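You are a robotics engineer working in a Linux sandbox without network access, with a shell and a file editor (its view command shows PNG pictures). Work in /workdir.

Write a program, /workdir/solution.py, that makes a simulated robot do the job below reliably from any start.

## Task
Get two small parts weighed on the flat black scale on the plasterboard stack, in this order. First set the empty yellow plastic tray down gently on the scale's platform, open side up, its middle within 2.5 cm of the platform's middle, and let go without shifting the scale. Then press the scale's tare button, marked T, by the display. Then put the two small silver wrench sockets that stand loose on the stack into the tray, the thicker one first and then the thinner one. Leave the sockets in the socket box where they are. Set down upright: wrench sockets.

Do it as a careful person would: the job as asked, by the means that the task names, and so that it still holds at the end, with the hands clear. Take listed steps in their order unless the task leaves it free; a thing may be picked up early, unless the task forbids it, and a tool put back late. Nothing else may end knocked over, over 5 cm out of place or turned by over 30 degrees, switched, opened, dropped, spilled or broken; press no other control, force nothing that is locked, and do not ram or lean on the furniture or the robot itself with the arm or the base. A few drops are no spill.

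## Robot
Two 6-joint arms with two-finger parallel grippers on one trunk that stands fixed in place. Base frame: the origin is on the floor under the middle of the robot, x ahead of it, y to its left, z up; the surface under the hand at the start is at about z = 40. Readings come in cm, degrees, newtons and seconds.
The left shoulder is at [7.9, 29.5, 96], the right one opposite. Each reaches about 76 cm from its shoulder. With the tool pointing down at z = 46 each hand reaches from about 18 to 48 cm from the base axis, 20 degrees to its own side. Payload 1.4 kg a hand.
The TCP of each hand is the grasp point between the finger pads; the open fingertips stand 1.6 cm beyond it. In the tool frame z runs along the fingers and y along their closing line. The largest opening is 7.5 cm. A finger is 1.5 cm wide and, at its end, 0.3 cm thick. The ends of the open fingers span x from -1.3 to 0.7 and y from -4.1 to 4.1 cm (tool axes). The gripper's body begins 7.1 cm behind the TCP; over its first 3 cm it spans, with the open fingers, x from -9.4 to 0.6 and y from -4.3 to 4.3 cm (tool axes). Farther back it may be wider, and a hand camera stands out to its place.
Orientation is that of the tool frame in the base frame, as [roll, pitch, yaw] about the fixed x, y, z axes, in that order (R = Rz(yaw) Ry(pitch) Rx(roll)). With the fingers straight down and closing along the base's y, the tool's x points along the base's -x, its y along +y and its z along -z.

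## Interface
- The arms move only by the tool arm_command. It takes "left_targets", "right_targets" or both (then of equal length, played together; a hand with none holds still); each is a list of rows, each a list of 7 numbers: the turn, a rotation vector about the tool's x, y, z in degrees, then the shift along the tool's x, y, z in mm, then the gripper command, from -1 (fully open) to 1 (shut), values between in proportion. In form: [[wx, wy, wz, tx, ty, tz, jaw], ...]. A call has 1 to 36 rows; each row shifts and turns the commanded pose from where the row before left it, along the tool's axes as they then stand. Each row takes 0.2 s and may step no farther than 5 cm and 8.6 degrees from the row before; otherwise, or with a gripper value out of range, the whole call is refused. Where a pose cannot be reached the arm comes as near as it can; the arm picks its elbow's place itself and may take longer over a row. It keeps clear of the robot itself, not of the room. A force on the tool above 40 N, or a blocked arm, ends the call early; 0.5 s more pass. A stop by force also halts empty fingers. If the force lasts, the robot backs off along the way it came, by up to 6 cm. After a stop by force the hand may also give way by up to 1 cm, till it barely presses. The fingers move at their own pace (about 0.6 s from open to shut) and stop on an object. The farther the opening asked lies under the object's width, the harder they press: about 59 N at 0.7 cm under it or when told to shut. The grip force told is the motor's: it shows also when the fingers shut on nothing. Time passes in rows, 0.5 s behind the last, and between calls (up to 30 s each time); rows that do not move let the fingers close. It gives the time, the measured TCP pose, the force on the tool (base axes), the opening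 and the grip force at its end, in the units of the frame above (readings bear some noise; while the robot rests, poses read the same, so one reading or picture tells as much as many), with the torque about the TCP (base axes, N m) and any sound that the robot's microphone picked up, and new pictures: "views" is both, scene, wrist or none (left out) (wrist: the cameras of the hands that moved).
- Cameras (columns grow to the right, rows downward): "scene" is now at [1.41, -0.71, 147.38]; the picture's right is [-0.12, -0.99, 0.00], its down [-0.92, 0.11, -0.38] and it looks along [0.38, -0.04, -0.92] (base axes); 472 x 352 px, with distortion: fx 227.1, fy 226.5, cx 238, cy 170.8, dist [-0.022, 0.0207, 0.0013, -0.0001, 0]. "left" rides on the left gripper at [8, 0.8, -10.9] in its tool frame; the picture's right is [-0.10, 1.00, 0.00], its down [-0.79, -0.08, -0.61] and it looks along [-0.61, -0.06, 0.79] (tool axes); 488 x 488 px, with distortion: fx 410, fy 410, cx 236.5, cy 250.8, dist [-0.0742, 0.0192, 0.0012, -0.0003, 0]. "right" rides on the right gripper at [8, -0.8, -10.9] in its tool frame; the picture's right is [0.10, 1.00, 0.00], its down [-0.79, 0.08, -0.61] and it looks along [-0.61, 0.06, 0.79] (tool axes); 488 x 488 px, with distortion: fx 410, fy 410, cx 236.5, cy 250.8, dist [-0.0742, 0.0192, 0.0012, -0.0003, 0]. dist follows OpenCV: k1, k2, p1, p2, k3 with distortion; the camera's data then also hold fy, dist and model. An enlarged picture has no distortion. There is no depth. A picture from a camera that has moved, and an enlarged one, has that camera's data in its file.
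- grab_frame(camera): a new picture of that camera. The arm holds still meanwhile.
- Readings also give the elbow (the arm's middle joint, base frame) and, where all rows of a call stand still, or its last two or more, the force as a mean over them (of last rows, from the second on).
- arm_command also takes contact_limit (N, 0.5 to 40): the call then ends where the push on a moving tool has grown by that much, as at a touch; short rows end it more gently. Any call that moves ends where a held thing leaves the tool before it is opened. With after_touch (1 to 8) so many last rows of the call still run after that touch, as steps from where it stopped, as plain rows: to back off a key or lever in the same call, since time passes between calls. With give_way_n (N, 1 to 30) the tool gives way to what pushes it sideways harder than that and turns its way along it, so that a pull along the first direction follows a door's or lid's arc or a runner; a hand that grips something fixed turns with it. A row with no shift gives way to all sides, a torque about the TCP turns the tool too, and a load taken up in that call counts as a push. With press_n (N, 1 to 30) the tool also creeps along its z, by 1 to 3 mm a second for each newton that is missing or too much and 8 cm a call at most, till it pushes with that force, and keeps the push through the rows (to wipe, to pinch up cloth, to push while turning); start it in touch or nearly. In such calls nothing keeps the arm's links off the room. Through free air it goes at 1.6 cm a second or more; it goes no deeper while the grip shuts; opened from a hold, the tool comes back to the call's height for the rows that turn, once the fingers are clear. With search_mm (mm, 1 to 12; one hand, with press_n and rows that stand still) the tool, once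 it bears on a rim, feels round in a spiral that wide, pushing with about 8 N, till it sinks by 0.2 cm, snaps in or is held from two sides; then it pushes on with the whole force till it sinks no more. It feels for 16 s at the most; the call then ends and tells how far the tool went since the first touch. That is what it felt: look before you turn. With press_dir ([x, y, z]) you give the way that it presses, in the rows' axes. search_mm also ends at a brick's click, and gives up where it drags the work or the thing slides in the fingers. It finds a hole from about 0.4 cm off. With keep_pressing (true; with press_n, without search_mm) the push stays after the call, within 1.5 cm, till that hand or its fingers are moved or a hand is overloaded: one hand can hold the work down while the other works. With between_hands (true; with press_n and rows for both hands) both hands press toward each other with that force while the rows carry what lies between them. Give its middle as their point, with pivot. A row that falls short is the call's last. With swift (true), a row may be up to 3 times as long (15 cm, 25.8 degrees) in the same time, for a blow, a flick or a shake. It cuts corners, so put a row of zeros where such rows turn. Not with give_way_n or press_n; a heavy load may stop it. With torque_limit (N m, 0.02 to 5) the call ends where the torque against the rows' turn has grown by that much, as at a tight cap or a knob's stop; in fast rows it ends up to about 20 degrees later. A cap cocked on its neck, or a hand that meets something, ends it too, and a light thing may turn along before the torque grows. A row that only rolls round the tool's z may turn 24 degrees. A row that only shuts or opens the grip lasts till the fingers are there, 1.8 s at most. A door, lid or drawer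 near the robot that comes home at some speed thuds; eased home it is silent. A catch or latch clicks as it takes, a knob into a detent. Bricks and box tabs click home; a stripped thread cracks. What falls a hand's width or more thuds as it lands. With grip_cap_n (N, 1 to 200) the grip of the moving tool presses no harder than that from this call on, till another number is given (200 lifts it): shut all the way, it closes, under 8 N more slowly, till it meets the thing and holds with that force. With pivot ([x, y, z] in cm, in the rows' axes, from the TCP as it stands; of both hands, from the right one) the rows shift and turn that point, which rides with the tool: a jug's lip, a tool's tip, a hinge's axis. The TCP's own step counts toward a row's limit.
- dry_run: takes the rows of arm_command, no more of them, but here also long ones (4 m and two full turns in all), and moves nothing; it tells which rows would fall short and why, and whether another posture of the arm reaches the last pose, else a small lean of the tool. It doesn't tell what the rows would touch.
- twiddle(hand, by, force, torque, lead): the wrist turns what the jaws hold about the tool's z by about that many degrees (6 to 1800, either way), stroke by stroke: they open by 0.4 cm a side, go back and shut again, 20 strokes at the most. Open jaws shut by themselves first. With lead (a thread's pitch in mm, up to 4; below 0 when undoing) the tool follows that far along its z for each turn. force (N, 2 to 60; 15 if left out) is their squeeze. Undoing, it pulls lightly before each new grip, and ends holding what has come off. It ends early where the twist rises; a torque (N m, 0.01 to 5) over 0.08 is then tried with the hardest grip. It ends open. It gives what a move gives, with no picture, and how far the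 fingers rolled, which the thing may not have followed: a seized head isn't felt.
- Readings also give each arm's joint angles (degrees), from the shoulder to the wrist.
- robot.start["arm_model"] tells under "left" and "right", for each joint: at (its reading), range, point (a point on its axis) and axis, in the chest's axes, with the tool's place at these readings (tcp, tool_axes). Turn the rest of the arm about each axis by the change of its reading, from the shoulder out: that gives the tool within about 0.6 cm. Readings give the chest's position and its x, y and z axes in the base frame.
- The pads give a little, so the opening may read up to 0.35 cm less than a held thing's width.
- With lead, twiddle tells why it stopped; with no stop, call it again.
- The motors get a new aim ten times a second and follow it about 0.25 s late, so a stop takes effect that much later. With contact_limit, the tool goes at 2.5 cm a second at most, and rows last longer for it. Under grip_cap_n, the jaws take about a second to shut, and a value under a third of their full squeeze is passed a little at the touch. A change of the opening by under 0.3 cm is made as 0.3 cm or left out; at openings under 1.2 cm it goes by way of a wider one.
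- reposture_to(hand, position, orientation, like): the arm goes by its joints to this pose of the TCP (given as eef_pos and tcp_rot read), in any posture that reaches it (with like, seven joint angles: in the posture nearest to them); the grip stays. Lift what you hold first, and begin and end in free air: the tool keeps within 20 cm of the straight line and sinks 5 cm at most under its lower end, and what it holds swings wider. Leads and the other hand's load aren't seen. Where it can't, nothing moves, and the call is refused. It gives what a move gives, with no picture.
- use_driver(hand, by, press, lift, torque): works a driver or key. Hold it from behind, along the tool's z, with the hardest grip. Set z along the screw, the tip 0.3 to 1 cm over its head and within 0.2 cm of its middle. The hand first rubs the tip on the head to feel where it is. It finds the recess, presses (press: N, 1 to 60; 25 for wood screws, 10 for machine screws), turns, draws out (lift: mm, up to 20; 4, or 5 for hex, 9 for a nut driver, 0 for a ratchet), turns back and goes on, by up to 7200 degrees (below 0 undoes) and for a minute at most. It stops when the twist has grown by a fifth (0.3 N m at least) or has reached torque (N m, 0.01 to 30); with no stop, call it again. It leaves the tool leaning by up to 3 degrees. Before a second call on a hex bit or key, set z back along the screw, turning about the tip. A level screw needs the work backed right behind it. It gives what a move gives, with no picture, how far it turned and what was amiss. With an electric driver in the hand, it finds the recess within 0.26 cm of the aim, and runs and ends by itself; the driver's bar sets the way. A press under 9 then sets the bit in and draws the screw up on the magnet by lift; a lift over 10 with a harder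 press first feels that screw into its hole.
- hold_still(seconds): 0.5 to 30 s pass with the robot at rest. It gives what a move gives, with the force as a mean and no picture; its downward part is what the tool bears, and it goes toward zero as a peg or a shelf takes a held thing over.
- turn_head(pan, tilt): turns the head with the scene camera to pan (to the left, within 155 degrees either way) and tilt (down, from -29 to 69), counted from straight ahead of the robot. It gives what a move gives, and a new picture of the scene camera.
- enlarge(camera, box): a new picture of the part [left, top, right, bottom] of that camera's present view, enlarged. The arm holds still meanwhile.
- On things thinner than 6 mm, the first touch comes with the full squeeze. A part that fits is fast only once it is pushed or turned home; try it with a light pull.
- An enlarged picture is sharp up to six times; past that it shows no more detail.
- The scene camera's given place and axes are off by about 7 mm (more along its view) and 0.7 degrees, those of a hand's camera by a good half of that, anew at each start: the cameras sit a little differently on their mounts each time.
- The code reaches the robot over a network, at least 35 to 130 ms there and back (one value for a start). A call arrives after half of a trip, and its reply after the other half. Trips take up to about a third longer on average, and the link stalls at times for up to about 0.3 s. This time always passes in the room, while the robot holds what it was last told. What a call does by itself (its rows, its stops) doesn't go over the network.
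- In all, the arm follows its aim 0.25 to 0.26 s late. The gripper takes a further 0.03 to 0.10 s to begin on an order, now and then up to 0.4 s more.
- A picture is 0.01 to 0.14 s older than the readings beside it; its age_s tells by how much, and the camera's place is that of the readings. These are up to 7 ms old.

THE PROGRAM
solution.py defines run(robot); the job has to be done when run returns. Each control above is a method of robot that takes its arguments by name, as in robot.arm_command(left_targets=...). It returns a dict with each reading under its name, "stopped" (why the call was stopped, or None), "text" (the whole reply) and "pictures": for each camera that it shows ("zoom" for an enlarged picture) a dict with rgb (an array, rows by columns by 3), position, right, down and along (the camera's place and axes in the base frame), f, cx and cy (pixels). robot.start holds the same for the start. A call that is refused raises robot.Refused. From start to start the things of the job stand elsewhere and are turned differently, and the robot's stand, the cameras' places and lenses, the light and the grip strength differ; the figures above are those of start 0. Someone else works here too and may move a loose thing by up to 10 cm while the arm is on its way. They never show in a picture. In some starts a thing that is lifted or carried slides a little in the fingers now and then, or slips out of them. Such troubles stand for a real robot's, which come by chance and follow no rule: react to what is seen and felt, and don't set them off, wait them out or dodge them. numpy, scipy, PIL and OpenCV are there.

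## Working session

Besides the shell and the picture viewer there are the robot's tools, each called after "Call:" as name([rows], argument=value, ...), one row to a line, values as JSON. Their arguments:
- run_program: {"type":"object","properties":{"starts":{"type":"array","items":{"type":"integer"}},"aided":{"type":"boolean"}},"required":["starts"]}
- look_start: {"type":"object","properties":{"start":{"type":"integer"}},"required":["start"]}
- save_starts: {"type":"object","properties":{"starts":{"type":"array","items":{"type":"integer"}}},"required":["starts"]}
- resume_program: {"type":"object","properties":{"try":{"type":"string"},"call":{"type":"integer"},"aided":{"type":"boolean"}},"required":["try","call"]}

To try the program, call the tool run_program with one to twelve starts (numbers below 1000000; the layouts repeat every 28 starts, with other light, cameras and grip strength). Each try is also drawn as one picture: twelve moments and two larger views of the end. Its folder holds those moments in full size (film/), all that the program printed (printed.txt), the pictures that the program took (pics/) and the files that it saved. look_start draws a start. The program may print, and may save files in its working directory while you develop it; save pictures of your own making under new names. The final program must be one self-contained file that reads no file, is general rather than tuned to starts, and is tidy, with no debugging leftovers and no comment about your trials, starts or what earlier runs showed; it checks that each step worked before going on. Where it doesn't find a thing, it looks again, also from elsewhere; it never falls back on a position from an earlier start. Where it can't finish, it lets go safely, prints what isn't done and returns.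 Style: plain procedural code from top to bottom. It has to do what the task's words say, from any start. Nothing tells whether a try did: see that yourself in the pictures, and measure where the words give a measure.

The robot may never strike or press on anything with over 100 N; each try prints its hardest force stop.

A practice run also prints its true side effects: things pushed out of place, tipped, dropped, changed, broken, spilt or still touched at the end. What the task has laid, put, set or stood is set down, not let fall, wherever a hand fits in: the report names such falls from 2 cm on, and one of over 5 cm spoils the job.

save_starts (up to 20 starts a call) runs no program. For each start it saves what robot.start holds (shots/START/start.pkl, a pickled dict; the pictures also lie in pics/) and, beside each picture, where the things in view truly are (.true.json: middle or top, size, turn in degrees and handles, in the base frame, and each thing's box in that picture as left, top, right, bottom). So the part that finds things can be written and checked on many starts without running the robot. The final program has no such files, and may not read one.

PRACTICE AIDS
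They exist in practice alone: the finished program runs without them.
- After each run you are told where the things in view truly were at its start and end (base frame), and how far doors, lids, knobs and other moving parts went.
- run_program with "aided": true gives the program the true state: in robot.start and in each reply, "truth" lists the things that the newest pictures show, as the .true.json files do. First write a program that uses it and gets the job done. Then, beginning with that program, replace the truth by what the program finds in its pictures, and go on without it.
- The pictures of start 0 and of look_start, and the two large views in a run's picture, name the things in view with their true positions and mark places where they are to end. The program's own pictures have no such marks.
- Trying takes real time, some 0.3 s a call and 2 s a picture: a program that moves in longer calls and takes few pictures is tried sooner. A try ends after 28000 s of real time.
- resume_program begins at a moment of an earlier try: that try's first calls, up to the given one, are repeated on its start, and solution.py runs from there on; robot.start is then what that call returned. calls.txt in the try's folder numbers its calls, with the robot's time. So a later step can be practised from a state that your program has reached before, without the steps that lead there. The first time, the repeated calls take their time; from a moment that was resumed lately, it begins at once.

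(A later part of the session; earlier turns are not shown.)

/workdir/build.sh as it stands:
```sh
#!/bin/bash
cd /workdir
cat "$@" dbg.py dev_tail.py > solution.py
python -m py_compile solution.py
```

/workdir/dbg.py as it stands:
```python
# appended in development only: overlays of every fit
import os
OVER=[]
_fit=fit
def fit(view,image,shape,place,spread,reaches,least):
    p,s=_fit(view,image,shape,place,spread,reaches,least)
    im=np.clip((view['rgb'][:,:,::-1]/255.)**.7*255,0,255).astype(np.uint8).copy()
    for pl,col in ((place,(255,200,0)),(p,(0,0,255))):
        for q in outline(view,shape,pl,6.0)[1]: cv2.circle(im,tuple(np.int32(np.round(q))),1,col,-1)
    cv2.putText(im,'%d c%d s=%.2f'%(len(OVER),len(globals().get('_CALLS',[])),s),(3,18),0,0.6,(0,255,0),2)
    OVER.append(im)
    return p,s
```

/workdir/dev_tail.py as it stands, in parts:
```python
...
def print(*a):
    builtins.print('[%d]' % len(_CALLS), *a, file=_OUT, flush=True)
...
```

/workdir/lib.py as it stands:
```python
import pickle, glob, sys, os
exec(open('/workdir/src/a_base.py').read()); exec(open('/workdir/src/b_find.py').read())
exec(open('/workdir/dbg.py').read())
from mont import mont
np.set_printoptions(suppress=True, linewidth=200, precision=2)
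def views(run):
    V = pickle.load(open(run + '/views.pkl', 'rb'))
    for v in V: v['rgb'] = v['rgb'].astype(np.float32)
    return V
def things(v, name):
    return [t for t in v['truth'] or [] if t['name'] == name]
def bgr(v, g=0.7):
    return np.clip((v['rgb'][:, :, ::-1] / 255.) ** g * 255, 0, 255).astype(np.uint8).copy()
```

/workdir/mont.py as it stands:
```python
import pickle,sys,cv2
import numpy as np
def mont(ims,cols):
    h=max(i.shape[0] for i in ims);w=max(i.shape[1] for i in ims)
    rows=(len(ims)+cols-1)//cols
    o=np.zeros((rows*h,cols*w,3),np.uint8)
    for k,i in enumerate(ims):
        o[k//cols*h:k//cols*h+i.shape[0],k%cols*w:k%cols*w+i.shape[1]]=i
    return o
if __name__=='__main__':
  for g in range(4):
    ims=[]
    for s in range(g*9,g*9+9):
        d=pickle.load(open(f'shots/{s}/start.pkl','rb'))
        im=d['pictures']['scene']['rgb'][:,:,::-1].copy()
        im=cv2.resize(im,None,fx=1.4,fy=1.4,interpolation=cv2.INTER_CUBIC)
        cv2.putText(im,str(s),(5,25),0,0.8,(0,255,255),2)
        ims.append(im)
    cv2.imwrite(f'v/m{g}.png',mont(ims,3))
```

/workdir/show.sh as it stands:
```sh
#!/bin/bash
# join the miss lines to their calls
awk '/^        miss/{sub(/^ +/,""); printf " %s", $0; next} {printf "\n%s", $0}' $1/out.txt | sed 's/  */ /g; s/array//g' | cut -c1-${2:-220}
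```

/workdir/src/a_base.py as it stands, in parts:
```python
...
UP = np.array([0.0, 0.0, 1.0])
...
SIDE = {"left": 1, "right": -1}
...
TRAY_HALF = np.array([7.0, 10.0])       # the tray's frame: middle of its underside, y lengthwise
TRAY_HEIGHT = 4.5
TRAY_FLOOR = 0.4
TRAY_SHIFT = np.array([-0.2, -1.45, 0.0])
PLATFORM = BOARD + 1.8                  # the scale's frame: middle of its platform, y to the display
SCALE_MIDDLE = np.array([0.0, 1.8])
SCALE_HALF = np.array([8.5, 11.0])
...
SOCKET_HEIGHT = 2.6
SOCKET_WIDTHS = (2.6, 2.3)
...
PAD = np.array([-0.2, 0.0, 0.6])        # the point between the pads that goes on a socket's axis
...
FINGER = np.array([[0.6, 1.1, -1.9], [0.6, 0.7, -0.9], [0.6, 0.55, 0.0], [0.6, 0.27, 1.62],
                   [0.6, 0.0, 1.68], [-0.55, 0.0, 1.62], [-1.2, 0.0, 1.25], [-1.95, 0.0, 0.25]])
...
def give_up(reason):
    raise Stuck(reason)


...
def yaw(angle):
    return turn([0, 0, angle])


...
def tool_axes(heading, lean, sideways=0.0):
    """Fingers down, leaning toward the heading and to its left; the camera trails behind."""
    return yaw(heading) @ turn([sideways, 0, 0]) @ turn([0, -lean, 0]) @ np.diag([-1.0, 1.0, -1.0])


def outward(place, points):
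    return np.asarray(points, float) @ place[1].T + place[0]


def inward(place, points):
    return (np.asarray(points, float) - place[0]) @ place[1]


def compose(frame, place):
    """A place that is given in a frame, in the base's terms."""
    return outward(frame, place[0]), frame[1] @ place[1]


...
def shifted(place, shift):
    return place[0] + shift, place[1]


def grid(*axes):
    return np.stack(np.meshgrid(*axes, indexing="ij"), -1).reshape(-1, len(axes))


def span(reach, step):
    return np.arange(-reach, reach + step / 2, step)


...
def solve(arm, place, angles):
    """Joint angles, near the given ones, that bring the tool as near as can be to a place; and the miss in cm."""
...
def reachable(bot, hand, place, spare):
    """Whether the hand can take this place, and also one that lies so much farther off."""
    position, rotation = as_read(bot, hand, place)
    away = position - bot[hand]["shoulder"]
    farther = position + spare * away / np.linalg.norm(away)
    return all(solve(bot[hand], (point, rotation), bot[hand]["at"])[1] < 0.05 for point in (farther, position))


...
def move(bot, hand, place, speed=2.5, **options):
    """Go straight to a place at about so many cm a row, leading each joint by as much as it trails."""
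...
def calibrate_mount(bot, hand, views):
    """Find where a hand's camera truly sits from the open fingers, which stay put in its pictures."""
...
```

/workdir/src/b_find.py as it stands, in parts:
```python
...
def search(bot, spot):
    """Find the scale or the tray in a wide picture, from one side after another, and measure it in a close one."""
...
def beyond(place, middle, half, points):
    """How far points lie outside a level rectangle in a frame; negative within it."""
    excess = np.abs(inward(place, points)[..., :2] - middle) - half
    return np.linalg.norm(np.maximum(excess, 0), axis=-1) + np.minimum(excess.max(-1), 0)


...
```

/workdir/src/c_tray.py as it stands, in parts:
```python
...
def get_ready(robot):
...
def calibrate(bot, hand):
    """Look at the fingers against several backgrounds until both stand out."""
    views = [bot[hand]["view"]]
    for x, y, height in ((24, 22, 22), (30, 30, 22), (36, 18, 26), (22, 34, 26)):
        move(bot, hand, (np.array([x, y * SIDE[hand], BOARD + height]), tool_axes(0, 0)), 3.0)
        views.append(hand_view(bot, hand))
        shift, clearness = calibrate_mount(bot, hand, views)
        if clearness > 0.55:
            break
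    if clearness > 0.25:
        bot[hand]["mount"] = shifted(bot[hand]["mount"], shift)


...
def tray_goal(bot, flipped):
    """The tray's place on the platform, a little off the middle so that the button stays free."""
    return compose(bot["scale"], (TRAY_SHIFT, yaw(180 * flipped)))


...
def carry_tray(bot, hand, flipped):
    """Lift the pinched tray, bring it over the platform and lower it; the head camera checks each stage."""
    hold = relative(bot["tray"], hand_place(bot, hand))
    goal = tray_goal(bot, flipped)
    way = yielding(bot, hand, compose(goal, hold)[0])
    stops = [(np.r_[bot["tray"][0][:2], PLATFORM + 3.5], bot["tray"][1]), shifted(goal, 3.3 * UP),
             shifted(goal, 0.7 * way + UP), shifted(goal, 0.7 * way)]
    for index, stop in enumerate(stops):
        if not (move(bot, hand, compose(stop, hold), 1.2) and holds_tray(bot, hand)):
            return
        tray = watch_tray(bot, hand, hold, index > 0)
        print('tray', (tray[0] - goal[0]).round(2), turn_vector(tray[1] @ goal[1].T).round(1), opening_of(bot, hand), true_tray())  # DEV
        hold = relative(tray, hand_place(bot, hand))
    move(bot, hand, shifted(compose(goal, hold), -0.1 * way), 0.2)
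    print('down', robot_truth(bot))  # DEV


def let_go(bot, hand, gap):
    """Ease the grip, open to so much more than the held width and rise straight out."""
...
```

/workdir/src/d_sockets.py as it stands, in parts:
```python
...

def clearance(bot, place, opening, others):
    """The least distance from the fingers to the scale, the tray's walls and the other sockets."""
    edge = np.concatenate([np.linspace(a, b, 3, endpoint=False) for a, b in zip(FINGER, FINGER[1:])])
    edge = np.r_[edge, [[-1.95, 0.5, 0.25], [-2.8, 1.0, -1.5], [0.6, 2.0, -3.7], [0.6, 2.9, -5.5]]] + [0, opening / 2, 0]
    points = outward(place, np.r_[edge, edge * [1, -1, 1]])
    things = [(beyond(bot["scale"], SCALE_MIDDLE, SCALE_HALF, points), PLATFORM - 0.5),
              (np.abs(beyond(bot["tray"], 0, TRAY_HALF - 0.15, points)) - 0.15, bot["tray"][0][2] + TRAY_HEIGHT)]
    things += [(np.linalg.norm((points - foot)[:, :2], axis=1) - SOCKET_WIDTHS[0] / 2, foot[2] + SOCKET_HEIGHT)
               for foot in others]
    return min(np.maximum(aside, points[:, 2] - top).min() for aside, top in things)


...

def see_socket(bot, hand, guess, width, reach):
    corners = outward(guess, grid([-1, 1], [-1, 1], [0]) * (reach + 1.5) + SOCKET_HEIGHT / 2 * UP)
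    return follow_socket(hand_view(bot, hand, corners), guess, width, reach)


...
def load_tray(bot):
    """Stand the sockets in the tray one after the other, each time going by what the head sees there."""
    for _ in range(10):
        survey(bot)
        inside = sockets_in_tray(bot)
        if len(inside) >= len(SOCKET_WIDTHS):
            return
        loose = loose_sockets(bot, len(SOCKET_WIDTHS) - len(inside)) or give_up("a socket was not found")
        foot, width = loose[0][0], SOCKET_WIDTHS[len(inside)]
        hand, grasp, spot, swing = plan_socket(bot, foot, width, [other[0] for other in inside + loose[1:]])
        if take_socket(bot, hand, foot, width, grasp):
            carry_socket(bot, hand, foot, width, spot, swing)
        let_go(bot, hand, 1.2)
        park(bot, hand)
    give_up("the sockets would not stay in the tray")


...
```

```bash
cd /workdir && cat > summ.py <<'E'
import sys,glob,re
for d in sorted(glob.glob('runs/%s_start*'%sys.argv[1]),key=lambda s:int(s.split('start')[1])):
    t=open(d+'/out.txt').read(); L=t.split('\n'); out=[]
    for i,l in enumerate(L):
        if 'socket plan' in l: out.append('plan '+' '.join(l.split('socket plan')[1].split()))
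        elif 'tray in scale' in l: out.append('T'+''.join(re.findall(r'\[[^\]]*\]',l)[1:2]).replace(' 0.  ]',']').replace('  ',' '))
        elif re.match(r'\[\d+\] down',l):
            m=[x for x in L[:i] if x.startswith('        miss')][-1]; out.append('down z%+.2f'%float(re.findall(r'-?\d+\.\d*',m)[2]))
        elif 'pressed' in l: out.append('press')
        elif l.startswith('   .') and re.search(r'left the|slip|stopp|force|blocked|thud|short|Force|FORCE',l.split(' w ')[-1]): out.append('!!'+l.split()[0]+' '+l.split(' w ')[-1][:110])
        elif 'Done' in l or 'Stuck' in l or 'Error' in l or 'Not done' in l: out.append(l[:100])
    print(d[9:],' | '.join(out))
E
python summ.py 015; grep -a -h "held" runs/015_start*/out.txt | sed 's/\[.TRUE.*//' | awk '{$1="";print}' | sed 's/held//; s/\] \[.*\] / ] /' | tr -s ' ' | paste - - - | cut -c1-150
```

```text
start5 down z+0.07 | T[ 0.07 -1.27 ] | press | T[ 0.07 -1.28 ] | plan 2.0 0.9 left 30 -60 [-3.5 5.5 0.4] 0 | down z+0.18 | plan 0.5 0.3 left 36 0 [0. 2.8 0.4] -15 | down z+0.06 | [104] Done.
start7 !!.7 7.5 0.2  ["left hand out of reach, approached as far as the arm can: row 6 (row 6: the arm would meet the robo | !!.9 7.5 0.1  ["left hand out of reach, approached as far as the arm can: row 1 (row 1: the arm would meet the robo | T[ 9.44 -26.93 -1.8 ] | down z+0.08 | T[ 0.23 -1.46 ] | press | T[ 0.22 -1.46 ] | plan 2.0 0.9 left 18 0 [-3.5 5.5 0.4] 0 | down z+0.06 | plan 2.0 0.9 left 30 0 [-3.5 0. 0.4] 0 | down z+0.16 | [123] Done.
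start8 down z+0.14 | T[-0.07 -1.31 ] | press | T[-0.04 -1.31 ] | plan 2.0 0.9 left 18 60 [-3.5 5.5 0.4] 0 | down z-0.02 | plan 2.0 0.9 left 18 0 [-3.5 -0. 0.4] 0 | down z+0.06 | [107] Done.
start9 down z+0.35 | T[ 0.58 -1.13 ] | press | T[ 0.57 -1.13 ] | plan 2.0 0.9 left 18 0 [-3.5 5.5 0.4] 0 | down z+0.01 | plan 2.0 0.9 left 30 0 [-2. 0. 0.4] -30 | down z+0.01 | [110] Done.
start10 down z+0.14 | T[ 0.15 -1.4 ] | press | T[ 0.15 -1.39 ] | plan 0.5 0.3 left 30 0 [-3.5 5.5 0.4] 0 | down z+0.03 |     raise Stuck(reason) | <run_path>.Stuck: a socket lies out of reach
start11 down z+0.41 | T[ 0.68 -1.12 ] | press | T[ 0.7 -1.12 ] | plan 2.0 0.9 left 18 -60 [-3.5 5.5 0.4] 0 | down z-0.07 | plan 2.0 0.9 left 30 0 [-3.5 -0. 0.4] 0 | down z+0.17 | [110] Done.
start12 !!.7 7.49 0.0  ["left hand out of reach, approached as far as the arm can: row 6 (row 6: the arm would meet the rob | !!.9 7.49 0.1  ["left hand out of reach, approached as far as the arm can: row 1 (row 1: the arm would meet the rob | down z+0.30 | T[ 0.2 -1.06 ] | press | T[ 0.19 -1.06 ] | plan 2.0 0.9 left 18 0 [-3.5 5.5 0.4] 0 | down z-0.11 | plan 2.0 0.9 left 18 0 [-3.5 -0. 0.4] 0 | down z-0.02 | [112] Done.
start14 !!.7 7.49 0.1  ["left hand out of reach, approached as far as the arm can: row 6 (row 6: the arm would meet the rob | !!.9 7.49 0.1  ["left hand out of reach, approached as far as the arm can: row 2 (row 2: the arm would meet the rob | down z+0.58 | T[ 0.75 -1.19 ] | press | T[ 0.75 -1.19 ] | plan 2.0 0.9 left 18 -60 [-3.5 5.5 0.4] 0 | down z-0.03 | plan 1.5 0.5 left 30 0 [-3.5 -0. 0.4] 0 | down z+0.11 | [111] Done.
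 None [50.98 19.35 47.22] 2.48	 None [50.43 6.92 47.66] 2.48	 None [50.71 6.84 43.06] 2.48
 [-0.22 0.53 0.46 ] 2.48	 [ 0.3 -0.01 -0.17 ] 2.48	 None [47.12 5.34 43.17] 2.48
 None [35.57 23.51 47.3 ] 2.16	 [ 0.25 -0.01 -0.05 ] 2.2	 None [46.83 0.12 43.09] 2.2
 [ 0.13 -0.01 -0.01 ] 2.45	 [ 0.15 -0.02 -0.02 ] 2.45	 None [40.25 7.92 43.12] 2.45
 [ 0.34 -0.08 -0.15 ] 2.16	 [ 0.34 -0.08 -0.12 ] 2.16	 [-0.58 0.01 0.42 ] 2.16
 None [45.84 18.27 47.07] 2.45	 [0.17 0.28 0. ] 2.45	 [0.03 0.29 0.06 ] 2.45
 [ 0.29 -0.03 -0.06 ] 2.2	 [ 0.26 -0.08 -0.01 ] 2.2	 None [46.44 0.56 43.24] 2.2
 None [45.94 13.57 46.82] 2.48	 [-0.07 0.06 0.08 ] 2.48	 None [46.12 0.89 43.3 ] 2.48
 None [35.03 22.7 47.35] 2.13	 [ 0.34 -0.1 -0.04 ] 2.13	 [ 0.39 -0.13 -0.06 ] 2.13
 None [46.74 20.68 47.07] 2.42	 None [47.04 6.45 47.61] 2.42	 None [47.32 6.09 43.21] 2.42
 [ 0.48 -0.04 -0.17 ] 2.19	 [ 0.4 -0.02 -0.1 ] 2.19	 None [47.18 0.71 43.09] 2.19
 [-0.05 0.3 -0.13 ] 2.48	 [ 0.16 0.22 -0.08 ] 2.48	 [-0.19 0.25 0.12 ] 2.48
 [ 0.33 -0.05 -0.13 ] 2.16	 [ 0.3 -0.07 -0.09 ] 2.16	 [ 0.13 -0.06 0. ] 2.16
 None [46.4 20.22 47.12] 2.41	 None [48.07 7.01 47.72] 2.41	 None [48.27 6.93 43.32] 2.39
 [-0.87 0.19 0.8 ] 2.17	 None [49.42 1.68 47.43] 2.18	 [ 0.38 -0.12 -0.04 ] 2.17
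```

```bash
cd /workdir && for s in 14 11 9 5; do grep -a -E "\] tray \[|\] down \['TRUE" runs/015_start$s/out.txt | tail -3 | sed "s/'TRUE', //" | tr -s ' '; done; ./show.sh runs/015_start14 260 | sed -n 2,7p; python - <<'E'
exec(open('/workdir/lib.py').read()); exec(open('/workdir/src/c_tray.py').read())
class R: start=pickle.load(open('shots/10/start.pkl','rb'))
bot=get_ready(R)
for lean in (18,24,30,36,42):
    out=[]
    for head in (0,-15,-30,-45):
        d=40
        u=yaw(-33)@[1,0,0]
        while reachable(bot,'left',(np.r_[(bot['left']['shoulder']+u*d)[:2],44.4],tool_axes(head,lean)),0): d+=0.2
        out.append(round(d,1))
    print(lean,out)
print([np.hypot(x-7.9,29.5-y).round(1) for x,y in ((50.7,7.2),(50.7,2.8),(45.7,2.3),(45.7,-2.1))])
E
```

```text
[35] tray [0.51 0.07 1.68] [-0.3 0.2 0. ] 0.25 [([49.9, 1.7, 45.3], -179.0, [43.0, 47.6])]
[37] tray [0.53 0.23 0.53] [-0.5 0.3 0.1] 0.25 [([49.9, 1.9, 44.2], -179.0, [41.9, 46.4])]
[39] down [([50.0, 1.9, 44.2], -179.0, [41.8, 46.6])]
[28] tray [0.25 0.43 1.58] [-0.5 0.2 0.3] 0.25 [([49.5, 2.1, 45.4], -178.0, [42.9, 47.9])]
[30] tray [0.71 0.2 0.68] [-0.4 0.1 -0.2] 0.25 [([49.9, 1.9, 44.5], -178.0, [42.0, 47.0])]
[32] down [([49.9, 2.0, 44.3], -178.0, [41.8, 46.8])]
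[28] tray [0.61 0.12 1.75] [-0.1 -0.3 0. ] 0.25 [([49.9, 1.8, 45.5], -179.0, [43.1, 47.9])]
[30] tray [0.58 0.39 0.76] [0.1 0. 0.2] 0.25 [([49.9, 2.1, 44.5], -179.0, [42.1, 47.0])]
[32] down [([49.8, 2.0, 44.1], -179.0, [41.8, 46.4])]
[28] tray [0.61 0.06 1.41] [-1.2 0.5 -0.5] 0.24 [([49.7, -3.3, 45.6], -179.0, [43.2, 48.0])]
[30] tray [0.64 0.32 0.64] [ 0.1 -0.1 -0.1] 0.24 [([49.8, -3.0, 44.8], -179.0, [42.4, 47.1])]
[32] down [([49.3, -3.2, 44.2], -179.0, [41.8, 46.6])]
 .1 2.2 l 8 [23.78, 22.15, 62.04] F [0.1, -1.0, 3.7] w 7.49 0.1 miss [-0.22 0.15 0.04] [-0. 0. -0.1]
 .3 3.8 l 4 [29.91, 30.07, 61.9] F [-1.4, -0.4, 2.7] w 7.49 0.1 miss [-0.09 0.07 -0.1 ] [-0.3 0.1 -0.4]
 .5 5.6 l 5 [35.65, 17.89, 65.96] F [-3.9, 2.2, 3.2] w 7.49 0.0 miss [-0.35 -0.11 -0.04] [-0. 0.4 0.5]
 .7 7.7 l 8 [25.23, 30.5, 66.0] F [1.7, 0.1, -3.2] w 7.49 0.1 ["left hand out of reach, approached as far as the arm can: row 6 (row 6: the arm would meet the robot's body; short by 1.7 cm and 0.0 degrees)"] miss [ 3.23 -3.5 0. ] [-0.3 -0. 0.3]
 .9 8.9 l 6 [25.45, 31.14, 66.37] F [0.0, -1.4, -2.3] w 7.49 0.1 ["left hand out of reach, approached as far as the arm can: row 2 (row 2: the arm would meet the robot's body; short by 3.1 cm and 0.0 degrees)"] miss [ -4.55 -13.86 -5.63] [-0.4 -0. 0.1]
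 .10 10.9 r 7 [23.68, -22.14, 61.88] F [1.9, 0.2, 0.2] w 7.49 0.2 miss [-0.32 -0.14 -0.12] [ 0.1 0.2 -0.1]
18 [48.6, 48.8, 49.0, 48.8]
24 [50.2, 50.8, 51.0, 51.0]
30 [51.8, 52.6, 52.8, 52.8]
36 [53.0, 54.0, 54.4, 54.2]
42 [53.8, 54.8, 55.4, 55.2]
[np.float64(48.3), np.float64(50.4), np.float64(46.6), np.float64(49.3)]
```

```bash
cd /workdir && python - <<'E'
from lib import *
exec(open('/workdir/src/c_tray.py').read())
ims=[]
for s in (5,7,8,9,10,11,12,14):
    class R: start=pickle.load(open(f'shots/{s}/start.pkl','rb'))
    bot=get_ready(R); V=views(f'runs/015_start{s}'); out=[]
    for hand in SIDE:
        vs=[bot[hand]['view']]
        for v in V:
            if v['cam']==hand and v['call']<16 and abs(v['tool'][1][2,2])>0.99:
                vs.append(v); sh,c=calibrate_mount(bot,hand,vs); out.append((hand[0],sh.round(2).tolist(),round(float(c),2)))
        if s in (7,12,14) and hand=='left': ims+=[cv2.resize(bgr(v),(244,244)) for v in vs]
    print(s,out)
cv2.imwrite('v/a.png',mont(ims,5))
E
```

```text
5 [('l', [-0.68, 0.0, 0.52], 0.62), ('r', [0.4, 0.24, -0.18], 0.72)]
7 [('l', [0.58, 0.18, -0.52], 0.49), ('l', [0.56, 0.18, -0.46], 0.55), ('l', [0.56, 0.18, -0.46], 0.55), ('l', [0.56, 0.18, -0.46], 0.55), ('r', [0.0, -0.24, -0.6], 0.8)]
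8 [('l', [0.5, -0.04, 0.26], 0.56), ('r', [-0.96, 0.12, 0.84], 0.77)]
9 [('l', [0.14, 0.16, 0.24], 0.55), ('r', [-0.08, 0.08, 0.1], 0.78)]
10 [('l', [0.22, -0.18, 0.46], 0.77), ('r', [0.3, 0.58, 0.66], 0.83)]
11 [('l', [-0.3, -0.02, 0.38], 0.66), ('r', [-0.12, -0.22, 0.16], 0.64)]
12 [('l', [0.08, 0.12, -0.22], 0.32), ('l', [0.04, 0.12, -0.14], 0.45), ('l', [0.04, 0.12, -0.14], 0.45), ('l', [0.04, 0.12, -0.14], 0.45), ('r', [-0.14, 0.08, 0.64], 0.66)]
14 [('l', [-0.54, -0.22, 0.38], 0.54), ('l', [-0.54, -0.22, 0.38], 0.54), ('l', [-0.54, -0.22, 0.4], 0.54), ('l', [-0.54, -0.22, 0.4], 0.54), ('r', [-0.16, -0.16, 0.88], 0.7)]
```

View /workdir/v/a.png

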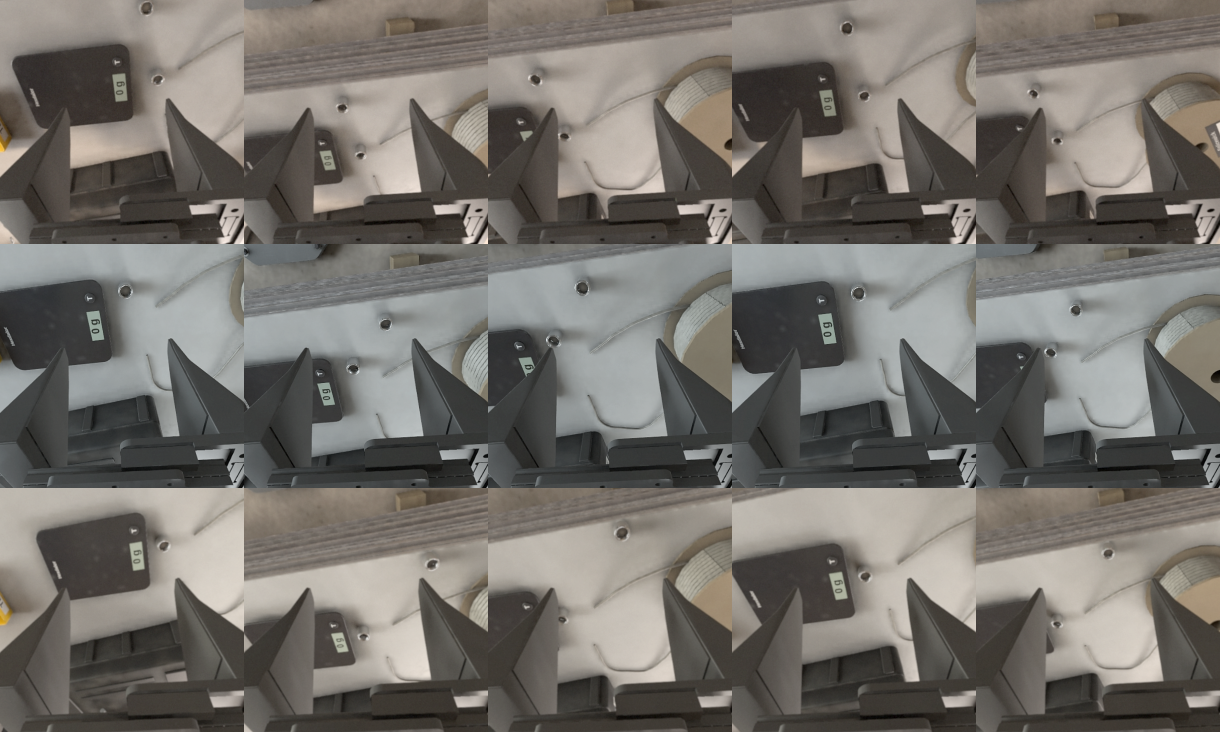

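```bash
cd /workdir && python - <<'E'
a=open('src/a_base.py').read()
a=a.replace("TRAY_SHIFT = np.array([-0.2, -1.45, 0.0])","TRAY_SHIFT = np.array([-0.5, -1.5, 0.0])")
open('src/a_base.py','w').write(a)
c=open('src/c_tray.py').read()
c=c.replace("((24, 22, 22), (30, 30, 22), (36, 18, 26), (22, 34, 26))","((24, 22, 22), (28, 27, 19), (32, 32, 20), (36, 18, 26))")
c=c.replace('''    stops = [(np.r_[bot["tray"][0][:2], PLATFORM + 3.5], bot["tray"][1]), shifted(goal, 3.3 * UP),
             shifted(goal, 0.7 * way + UP), shifted(goal, 0.7 * way)]
''','''    lifted = np.r_[bot["tray"][0][:2], PLATFORM + 2.8], bot["tray"][1]
    stops = [lifted, ((lifted[0] + goal[0] + 2.6 * UP) / 2, goal[1]), shifted(goal, 2.4 * UP),
             shifted(goal, 0.7 * way + 0.8 * UP), shifted(goal, 0.7 * way)]
''')
c=c.replace("move(bot, hand, shifted(compose(goal, hold), -0.1 * way), 0.2)","move(bot, hand, compose(goal, hold), 0.2)")
open('src/c_tray.py','w').write(c)
d=open('src/d_sockets.py').read()
i,j=d.index('def clearance'),d.index('def see_socket')
d=d[:i]+'''def clearance(bot, place, width, others):
    """The least distance from the hand, open round a socket, to the scale, the tray's walls and the other sockets."""
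    edge = np.concatenate([np.linspace(a, b, 3, endpoint=False) for a, b in zip(FINGER, FINGER[1:])])
    edge = np.r_[edge, [[-1.95, 0.5, 0.25], [-2.8, 1.0, -1.5], [0.6, 2.0, -3.7], [0.6, 2.9, -5.5]]] + [0, width / 2 + 0.6, 0]
    points = outward(place, np.r_[edge, edge * [1, -1, 1], grid([6, 8, 10], [-2.5, 0, 2.5], [-9.0])])
    things = [(beyond(bot["scale"], SCALE_MIDDLE, SCALE_HALF, points), PLATFORM - 0.5),
              (np.abs(beyond(bot["tray"], 0, TRAY_HALF - 0.15, points)) - 0.15, bot["tray"][0][2] + TRAY_HEIGHT)]
    things += [(np.linalg.norm((points - foot)[:, :2], axis=1) - SOCKET_WIDTHS[0] / 2, foot[2] + SOCKET_HEIGHT)
               for foot in others]
    return min(np.maximum(aside, points[:, 2] - top).min() for aside, top in things)


def socket_grasp(foot, heading, lean):
    axes = tool_axes(heading, lean)
    return foot + 1.9 * UP - axes @ PAD, axes


def plan_socket(bot, foot, width, others):
    """Choose a hand, its place at the socket, a spot in the tray and how far the hand swings on the way."""
    spots = outward(bot["tray"], grid(span(4.0, 0.5), span(6.0, 0.5), [TRAY_FLOOR]))
    spots = [spot for spot in spots if all(np.linalg.norm(spot - other) > 4.0 for other in others)]
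    headings = sorted(range(-90, 91, 15), key=abs)
    for room, spare, hand, lean in itertools.product((0.4, 0.1, -0.3), (1.5, 0.7, 0.0), SIDE, (18, 24, 30, 36)):
        grasps = ((heading, socket_grasp(foot, heading, lean)) for heading in headings)
        heading, grasp = next(((heading, grasp) for heading, grasp in grasps if clearance(bot, grasp, width, others) > room
                               and reachable(bot, hand, grasp, spare)), (None, None))
        spots.sort(key=lambda spot: np.linalg.norm(spot - bot[hand]["shoulder"]))
        for last in () if grasp is None else (0, -15 * SIDE[hand], -30 * SIDE[hand]):
            spot = next((spot for spot in spots if clearance(bot, socket_grasp(spot, last, lean), width, others) > 0.7), None)
            if spot is not None and reachable(bot, hand, socket_grasp(spot, last, lean), spare):
                print('socket plan', spare, room, hand, lean, heading, inward(bot["tray"], spot).round(1), last)  # DEV
                return hand, grasp, spot, last - heading
    give_up("a socket lies out of reach")


'''+d[j:]
d=d.replace("let_go(bot, hand, 1.2)","let_go(bot, hand, 1.1)")
open('src/d_sockets.py','w').write(d)
E
./build.sh src/a_base.py src/b_find.py src/c_tray.py src/d_sockets.py && python - <<'E'
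exec(open('/workdir/lib.py').read()); exec(open('/workdir/src/c_tray.py').read()); exec(open('/workdir/src/d_sockets.py').read())
import json,time
for s in (10,18,24,5,1,13):
    class R: start=pickle.load(open(f'shots/{s}/start.pkl','rb'))
    bot=get_ready(R)
    T=json.load(open(glob.glob(f'shots/{s}/pics/*scene.true.json')[0])); T=T if isinstance(T,list) else T['things']
    for err in ([0,0,0],[2,-1.5,0]):
        bot['scale']=(np.array([t for t in T if t['name']=='mixing scale pan'][0]['top'])+err,yaw(2)); bot['tray']=tray_goal(bot,0)
        S=sorted([t for t in T if t['name']=='wrench socket'],key=lambda t:-t['size'][0]); F=[np.r_[t['centre'][:2],40]+err for t in S]
        if len(F)<2: F.append(bot['scale'][0]+[-15,20,-1.8])
        t=time.time()
        try:
            spot=plan_socket(bot,F[0],2.6,F[1:])[2]; plan_socket(bot,F[1],2.3,[spot])
        except Stuck as e: print(e)
        print('   ',s,err,round(time.time()-t,1))
E
```

```text
socket plan 1.5 0.4 left 30 0 [-3.5  5.5  0.4] 0
socket plan 0.7 0.4 left 36 0 [-3.5  1.   0.4] 0
    10 [0, 0, 0] 0.5
socket plan 1.5 0.4 left 36 0 [-3.   5.5  0.4] -15
a socket lies out of reach
    10 [2, -1.5, 0] 2.8
socket plan 1.5 0.4 left 30 0 [-3.5  5.5  0.4] 0
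socket plan 0.7 0.4 left 36 0 [-3.5  1.   0.4] 0
    18 [0, 0, 0] 0.4
socket plan 1.5 0.4 left 36 0 [-3.   5.5  0.4] -15
a socket lies out of reach
    18 [2, -1.5, 0] 2.7
socket plan 1.5 0.4 left 30 0 [-3.5  5.5  0.4] 0
socket plan 0.7 0.4 left 36 0 [-3.5  1.   0.4] 0
    24 [0, 0, 0] 0.5
socket plan 0.7 0.4 left 36 0 [-3.5  5.5  0.4] 0
a socket lies out of reach
    24 [2, -1.5, 0] 3.1
socket plan 1.5 0.4 left 24 0 [-4.   5.5  0.4] 0
socket plan 1.5 0.4 left 30 0 [0.  5.  0.4] -30
    5 [0, 0, 0] 0.1
socket plan 1.5 0.4 left 30 0 [-3.   5.5  0.4] -15
socket plan 0.0 0.4 left 36 0 [-3.   0.5  0.4] -15
    5 [2, -1.5, 0] 0.7
socket plan 1.5 0.4 left 18 0 [-4.   5.5  0.4] 0
socket plan 1.5 0.4 left 18 0 [-4.   1.   0.4] 0
    1 [0, 0, 0] 0.0
socket plan 1.5 0.4 left 18 0 [-4.   5.5  0.4] 0
socket plan 1.5 0.4 left 24 0 [-4.   1.   0.4] 0
    1 [2, -1.5, 0] 0.0
socket plan 1.5 0.4 left 18 0 [-4.   5.5  0.4] 0
socket plan 1.5 0.4 left 24 0 [-4.   1.   0.4] 0
    13 [0, 0, 0] 0.0
socket plan 1.5 0.4 left 24 0 [-4.   5.5  0.4] 0
socket plan 1.5 0.4 left 30 0 [0.  5.  0.4] -15
    13 [2, -1.5, 0] 0.1
```

```bash
cd /workdir && python - <<'E'
exec(open('/workdir/lib.py').read()); exec(open('/workdir/src/c_tray.py').read()); exec(open('/workdir/src/d_sockets.py').read())
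class R: start=pickle.load(open('shots/10/start.pkl','rb'))
bot=get_ready(R); print(bot['left']['shoulder'],bot['left']['point'],bot['left']['low'],bot['left']['high'])
for lean in (24,30,36,42):
    for head in (0,-30):
        x=44
        while reachable(bot,'left',socket_grasp(np.array([x,2.7,42.2]),head,lean),0): x+=0.1
        print(lean,head,round(x,1),solve(bot['left'],socket_grasp(np.array([x,2.7,42.2]),head,lean),bot['left']['at'])[0].round(1),end=' | ')
    print()
E
grep -a "button 0\|button 1" runs/015_start10/out.txt | tail -1
```

```text
[ 6.01 29.99 91.91] [[  6.    30.    -4.09]
 [  7.87  29.29   0.  ]
 [ 29.31  21.21  13.12]
 [ 40.07  17.15  -9.33]
 [ 43.77  15.76 -16.73]
 [ 40.08  17.18 -20.26]] [-145.  -87.    8.  -85.    5. -115.] [170. 117. 169.  85. 175. 115.]
24 0 48.8 [ 34.5 117.   24.7  17.9 103.3  32.1] | 24 -30 49.8 [ 32.  117.   25.2  13.6  90.8   1.9] | 
30 0 50.7 [ 34.5 117.   26.7  10.6 106.4  30.7] | 30 -30 51.9 [ 30.8 117.   27.6   5.3  90.4   0.7] | 
36 0 52.2 [ 34.6 117.   29.6   2.4 109.4  29.2] | 36 -30 53.6 [ 29.8 117.   30.7  -3.8  89.9  -0.2] | 
42 0 53.1 [ 35.2 117.   33.3  -6.8 112.6  27.6] | 42 -30 54.7 [ 29.1 117.   34.8 -13.9  89.4  -0.6] | 
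[45] button 1.0 ('err', [0.63, 0.44, -0.68], [3.3, 0.2, 2.6]) off [ 0.17 -0.1   0.84]
```

```bash
cd /workdir && python - <<'E'
d=open('src/d_sockets.py').read()
d=d.replace("itertools.product((0.4, 0.1, -0.3), (1.5, 0.7, 0.0), SIDE, (18, 24, 30, 36))","itertools.product((0.4, 0.1, -0.3), (1.2, 0.5, 0.0), SIDE, (18, 24, 30, 36))")
d=d.replace("socket_grasp(spot, last, lean), width, others) > 0.7), None)","socket_grasp(spot, last, lean), width, others) > room + 0.3), None)")
open('src/d_sockets.py','w').write(d)
a=open('src/a_base.py').read()
a=a.replace("TRAY_SHIFT = np.array([-0.5, -1.5, 0.0])","TRAY_SHIFT = np.array([-0.6, -1.45, 0.0])")
open('src/a_base.py','w').write(a)
E
./build.sh src/a_base.py src/b_find.py src/c_tray.py src/d_sockets.py
```

```text
(no output)
```

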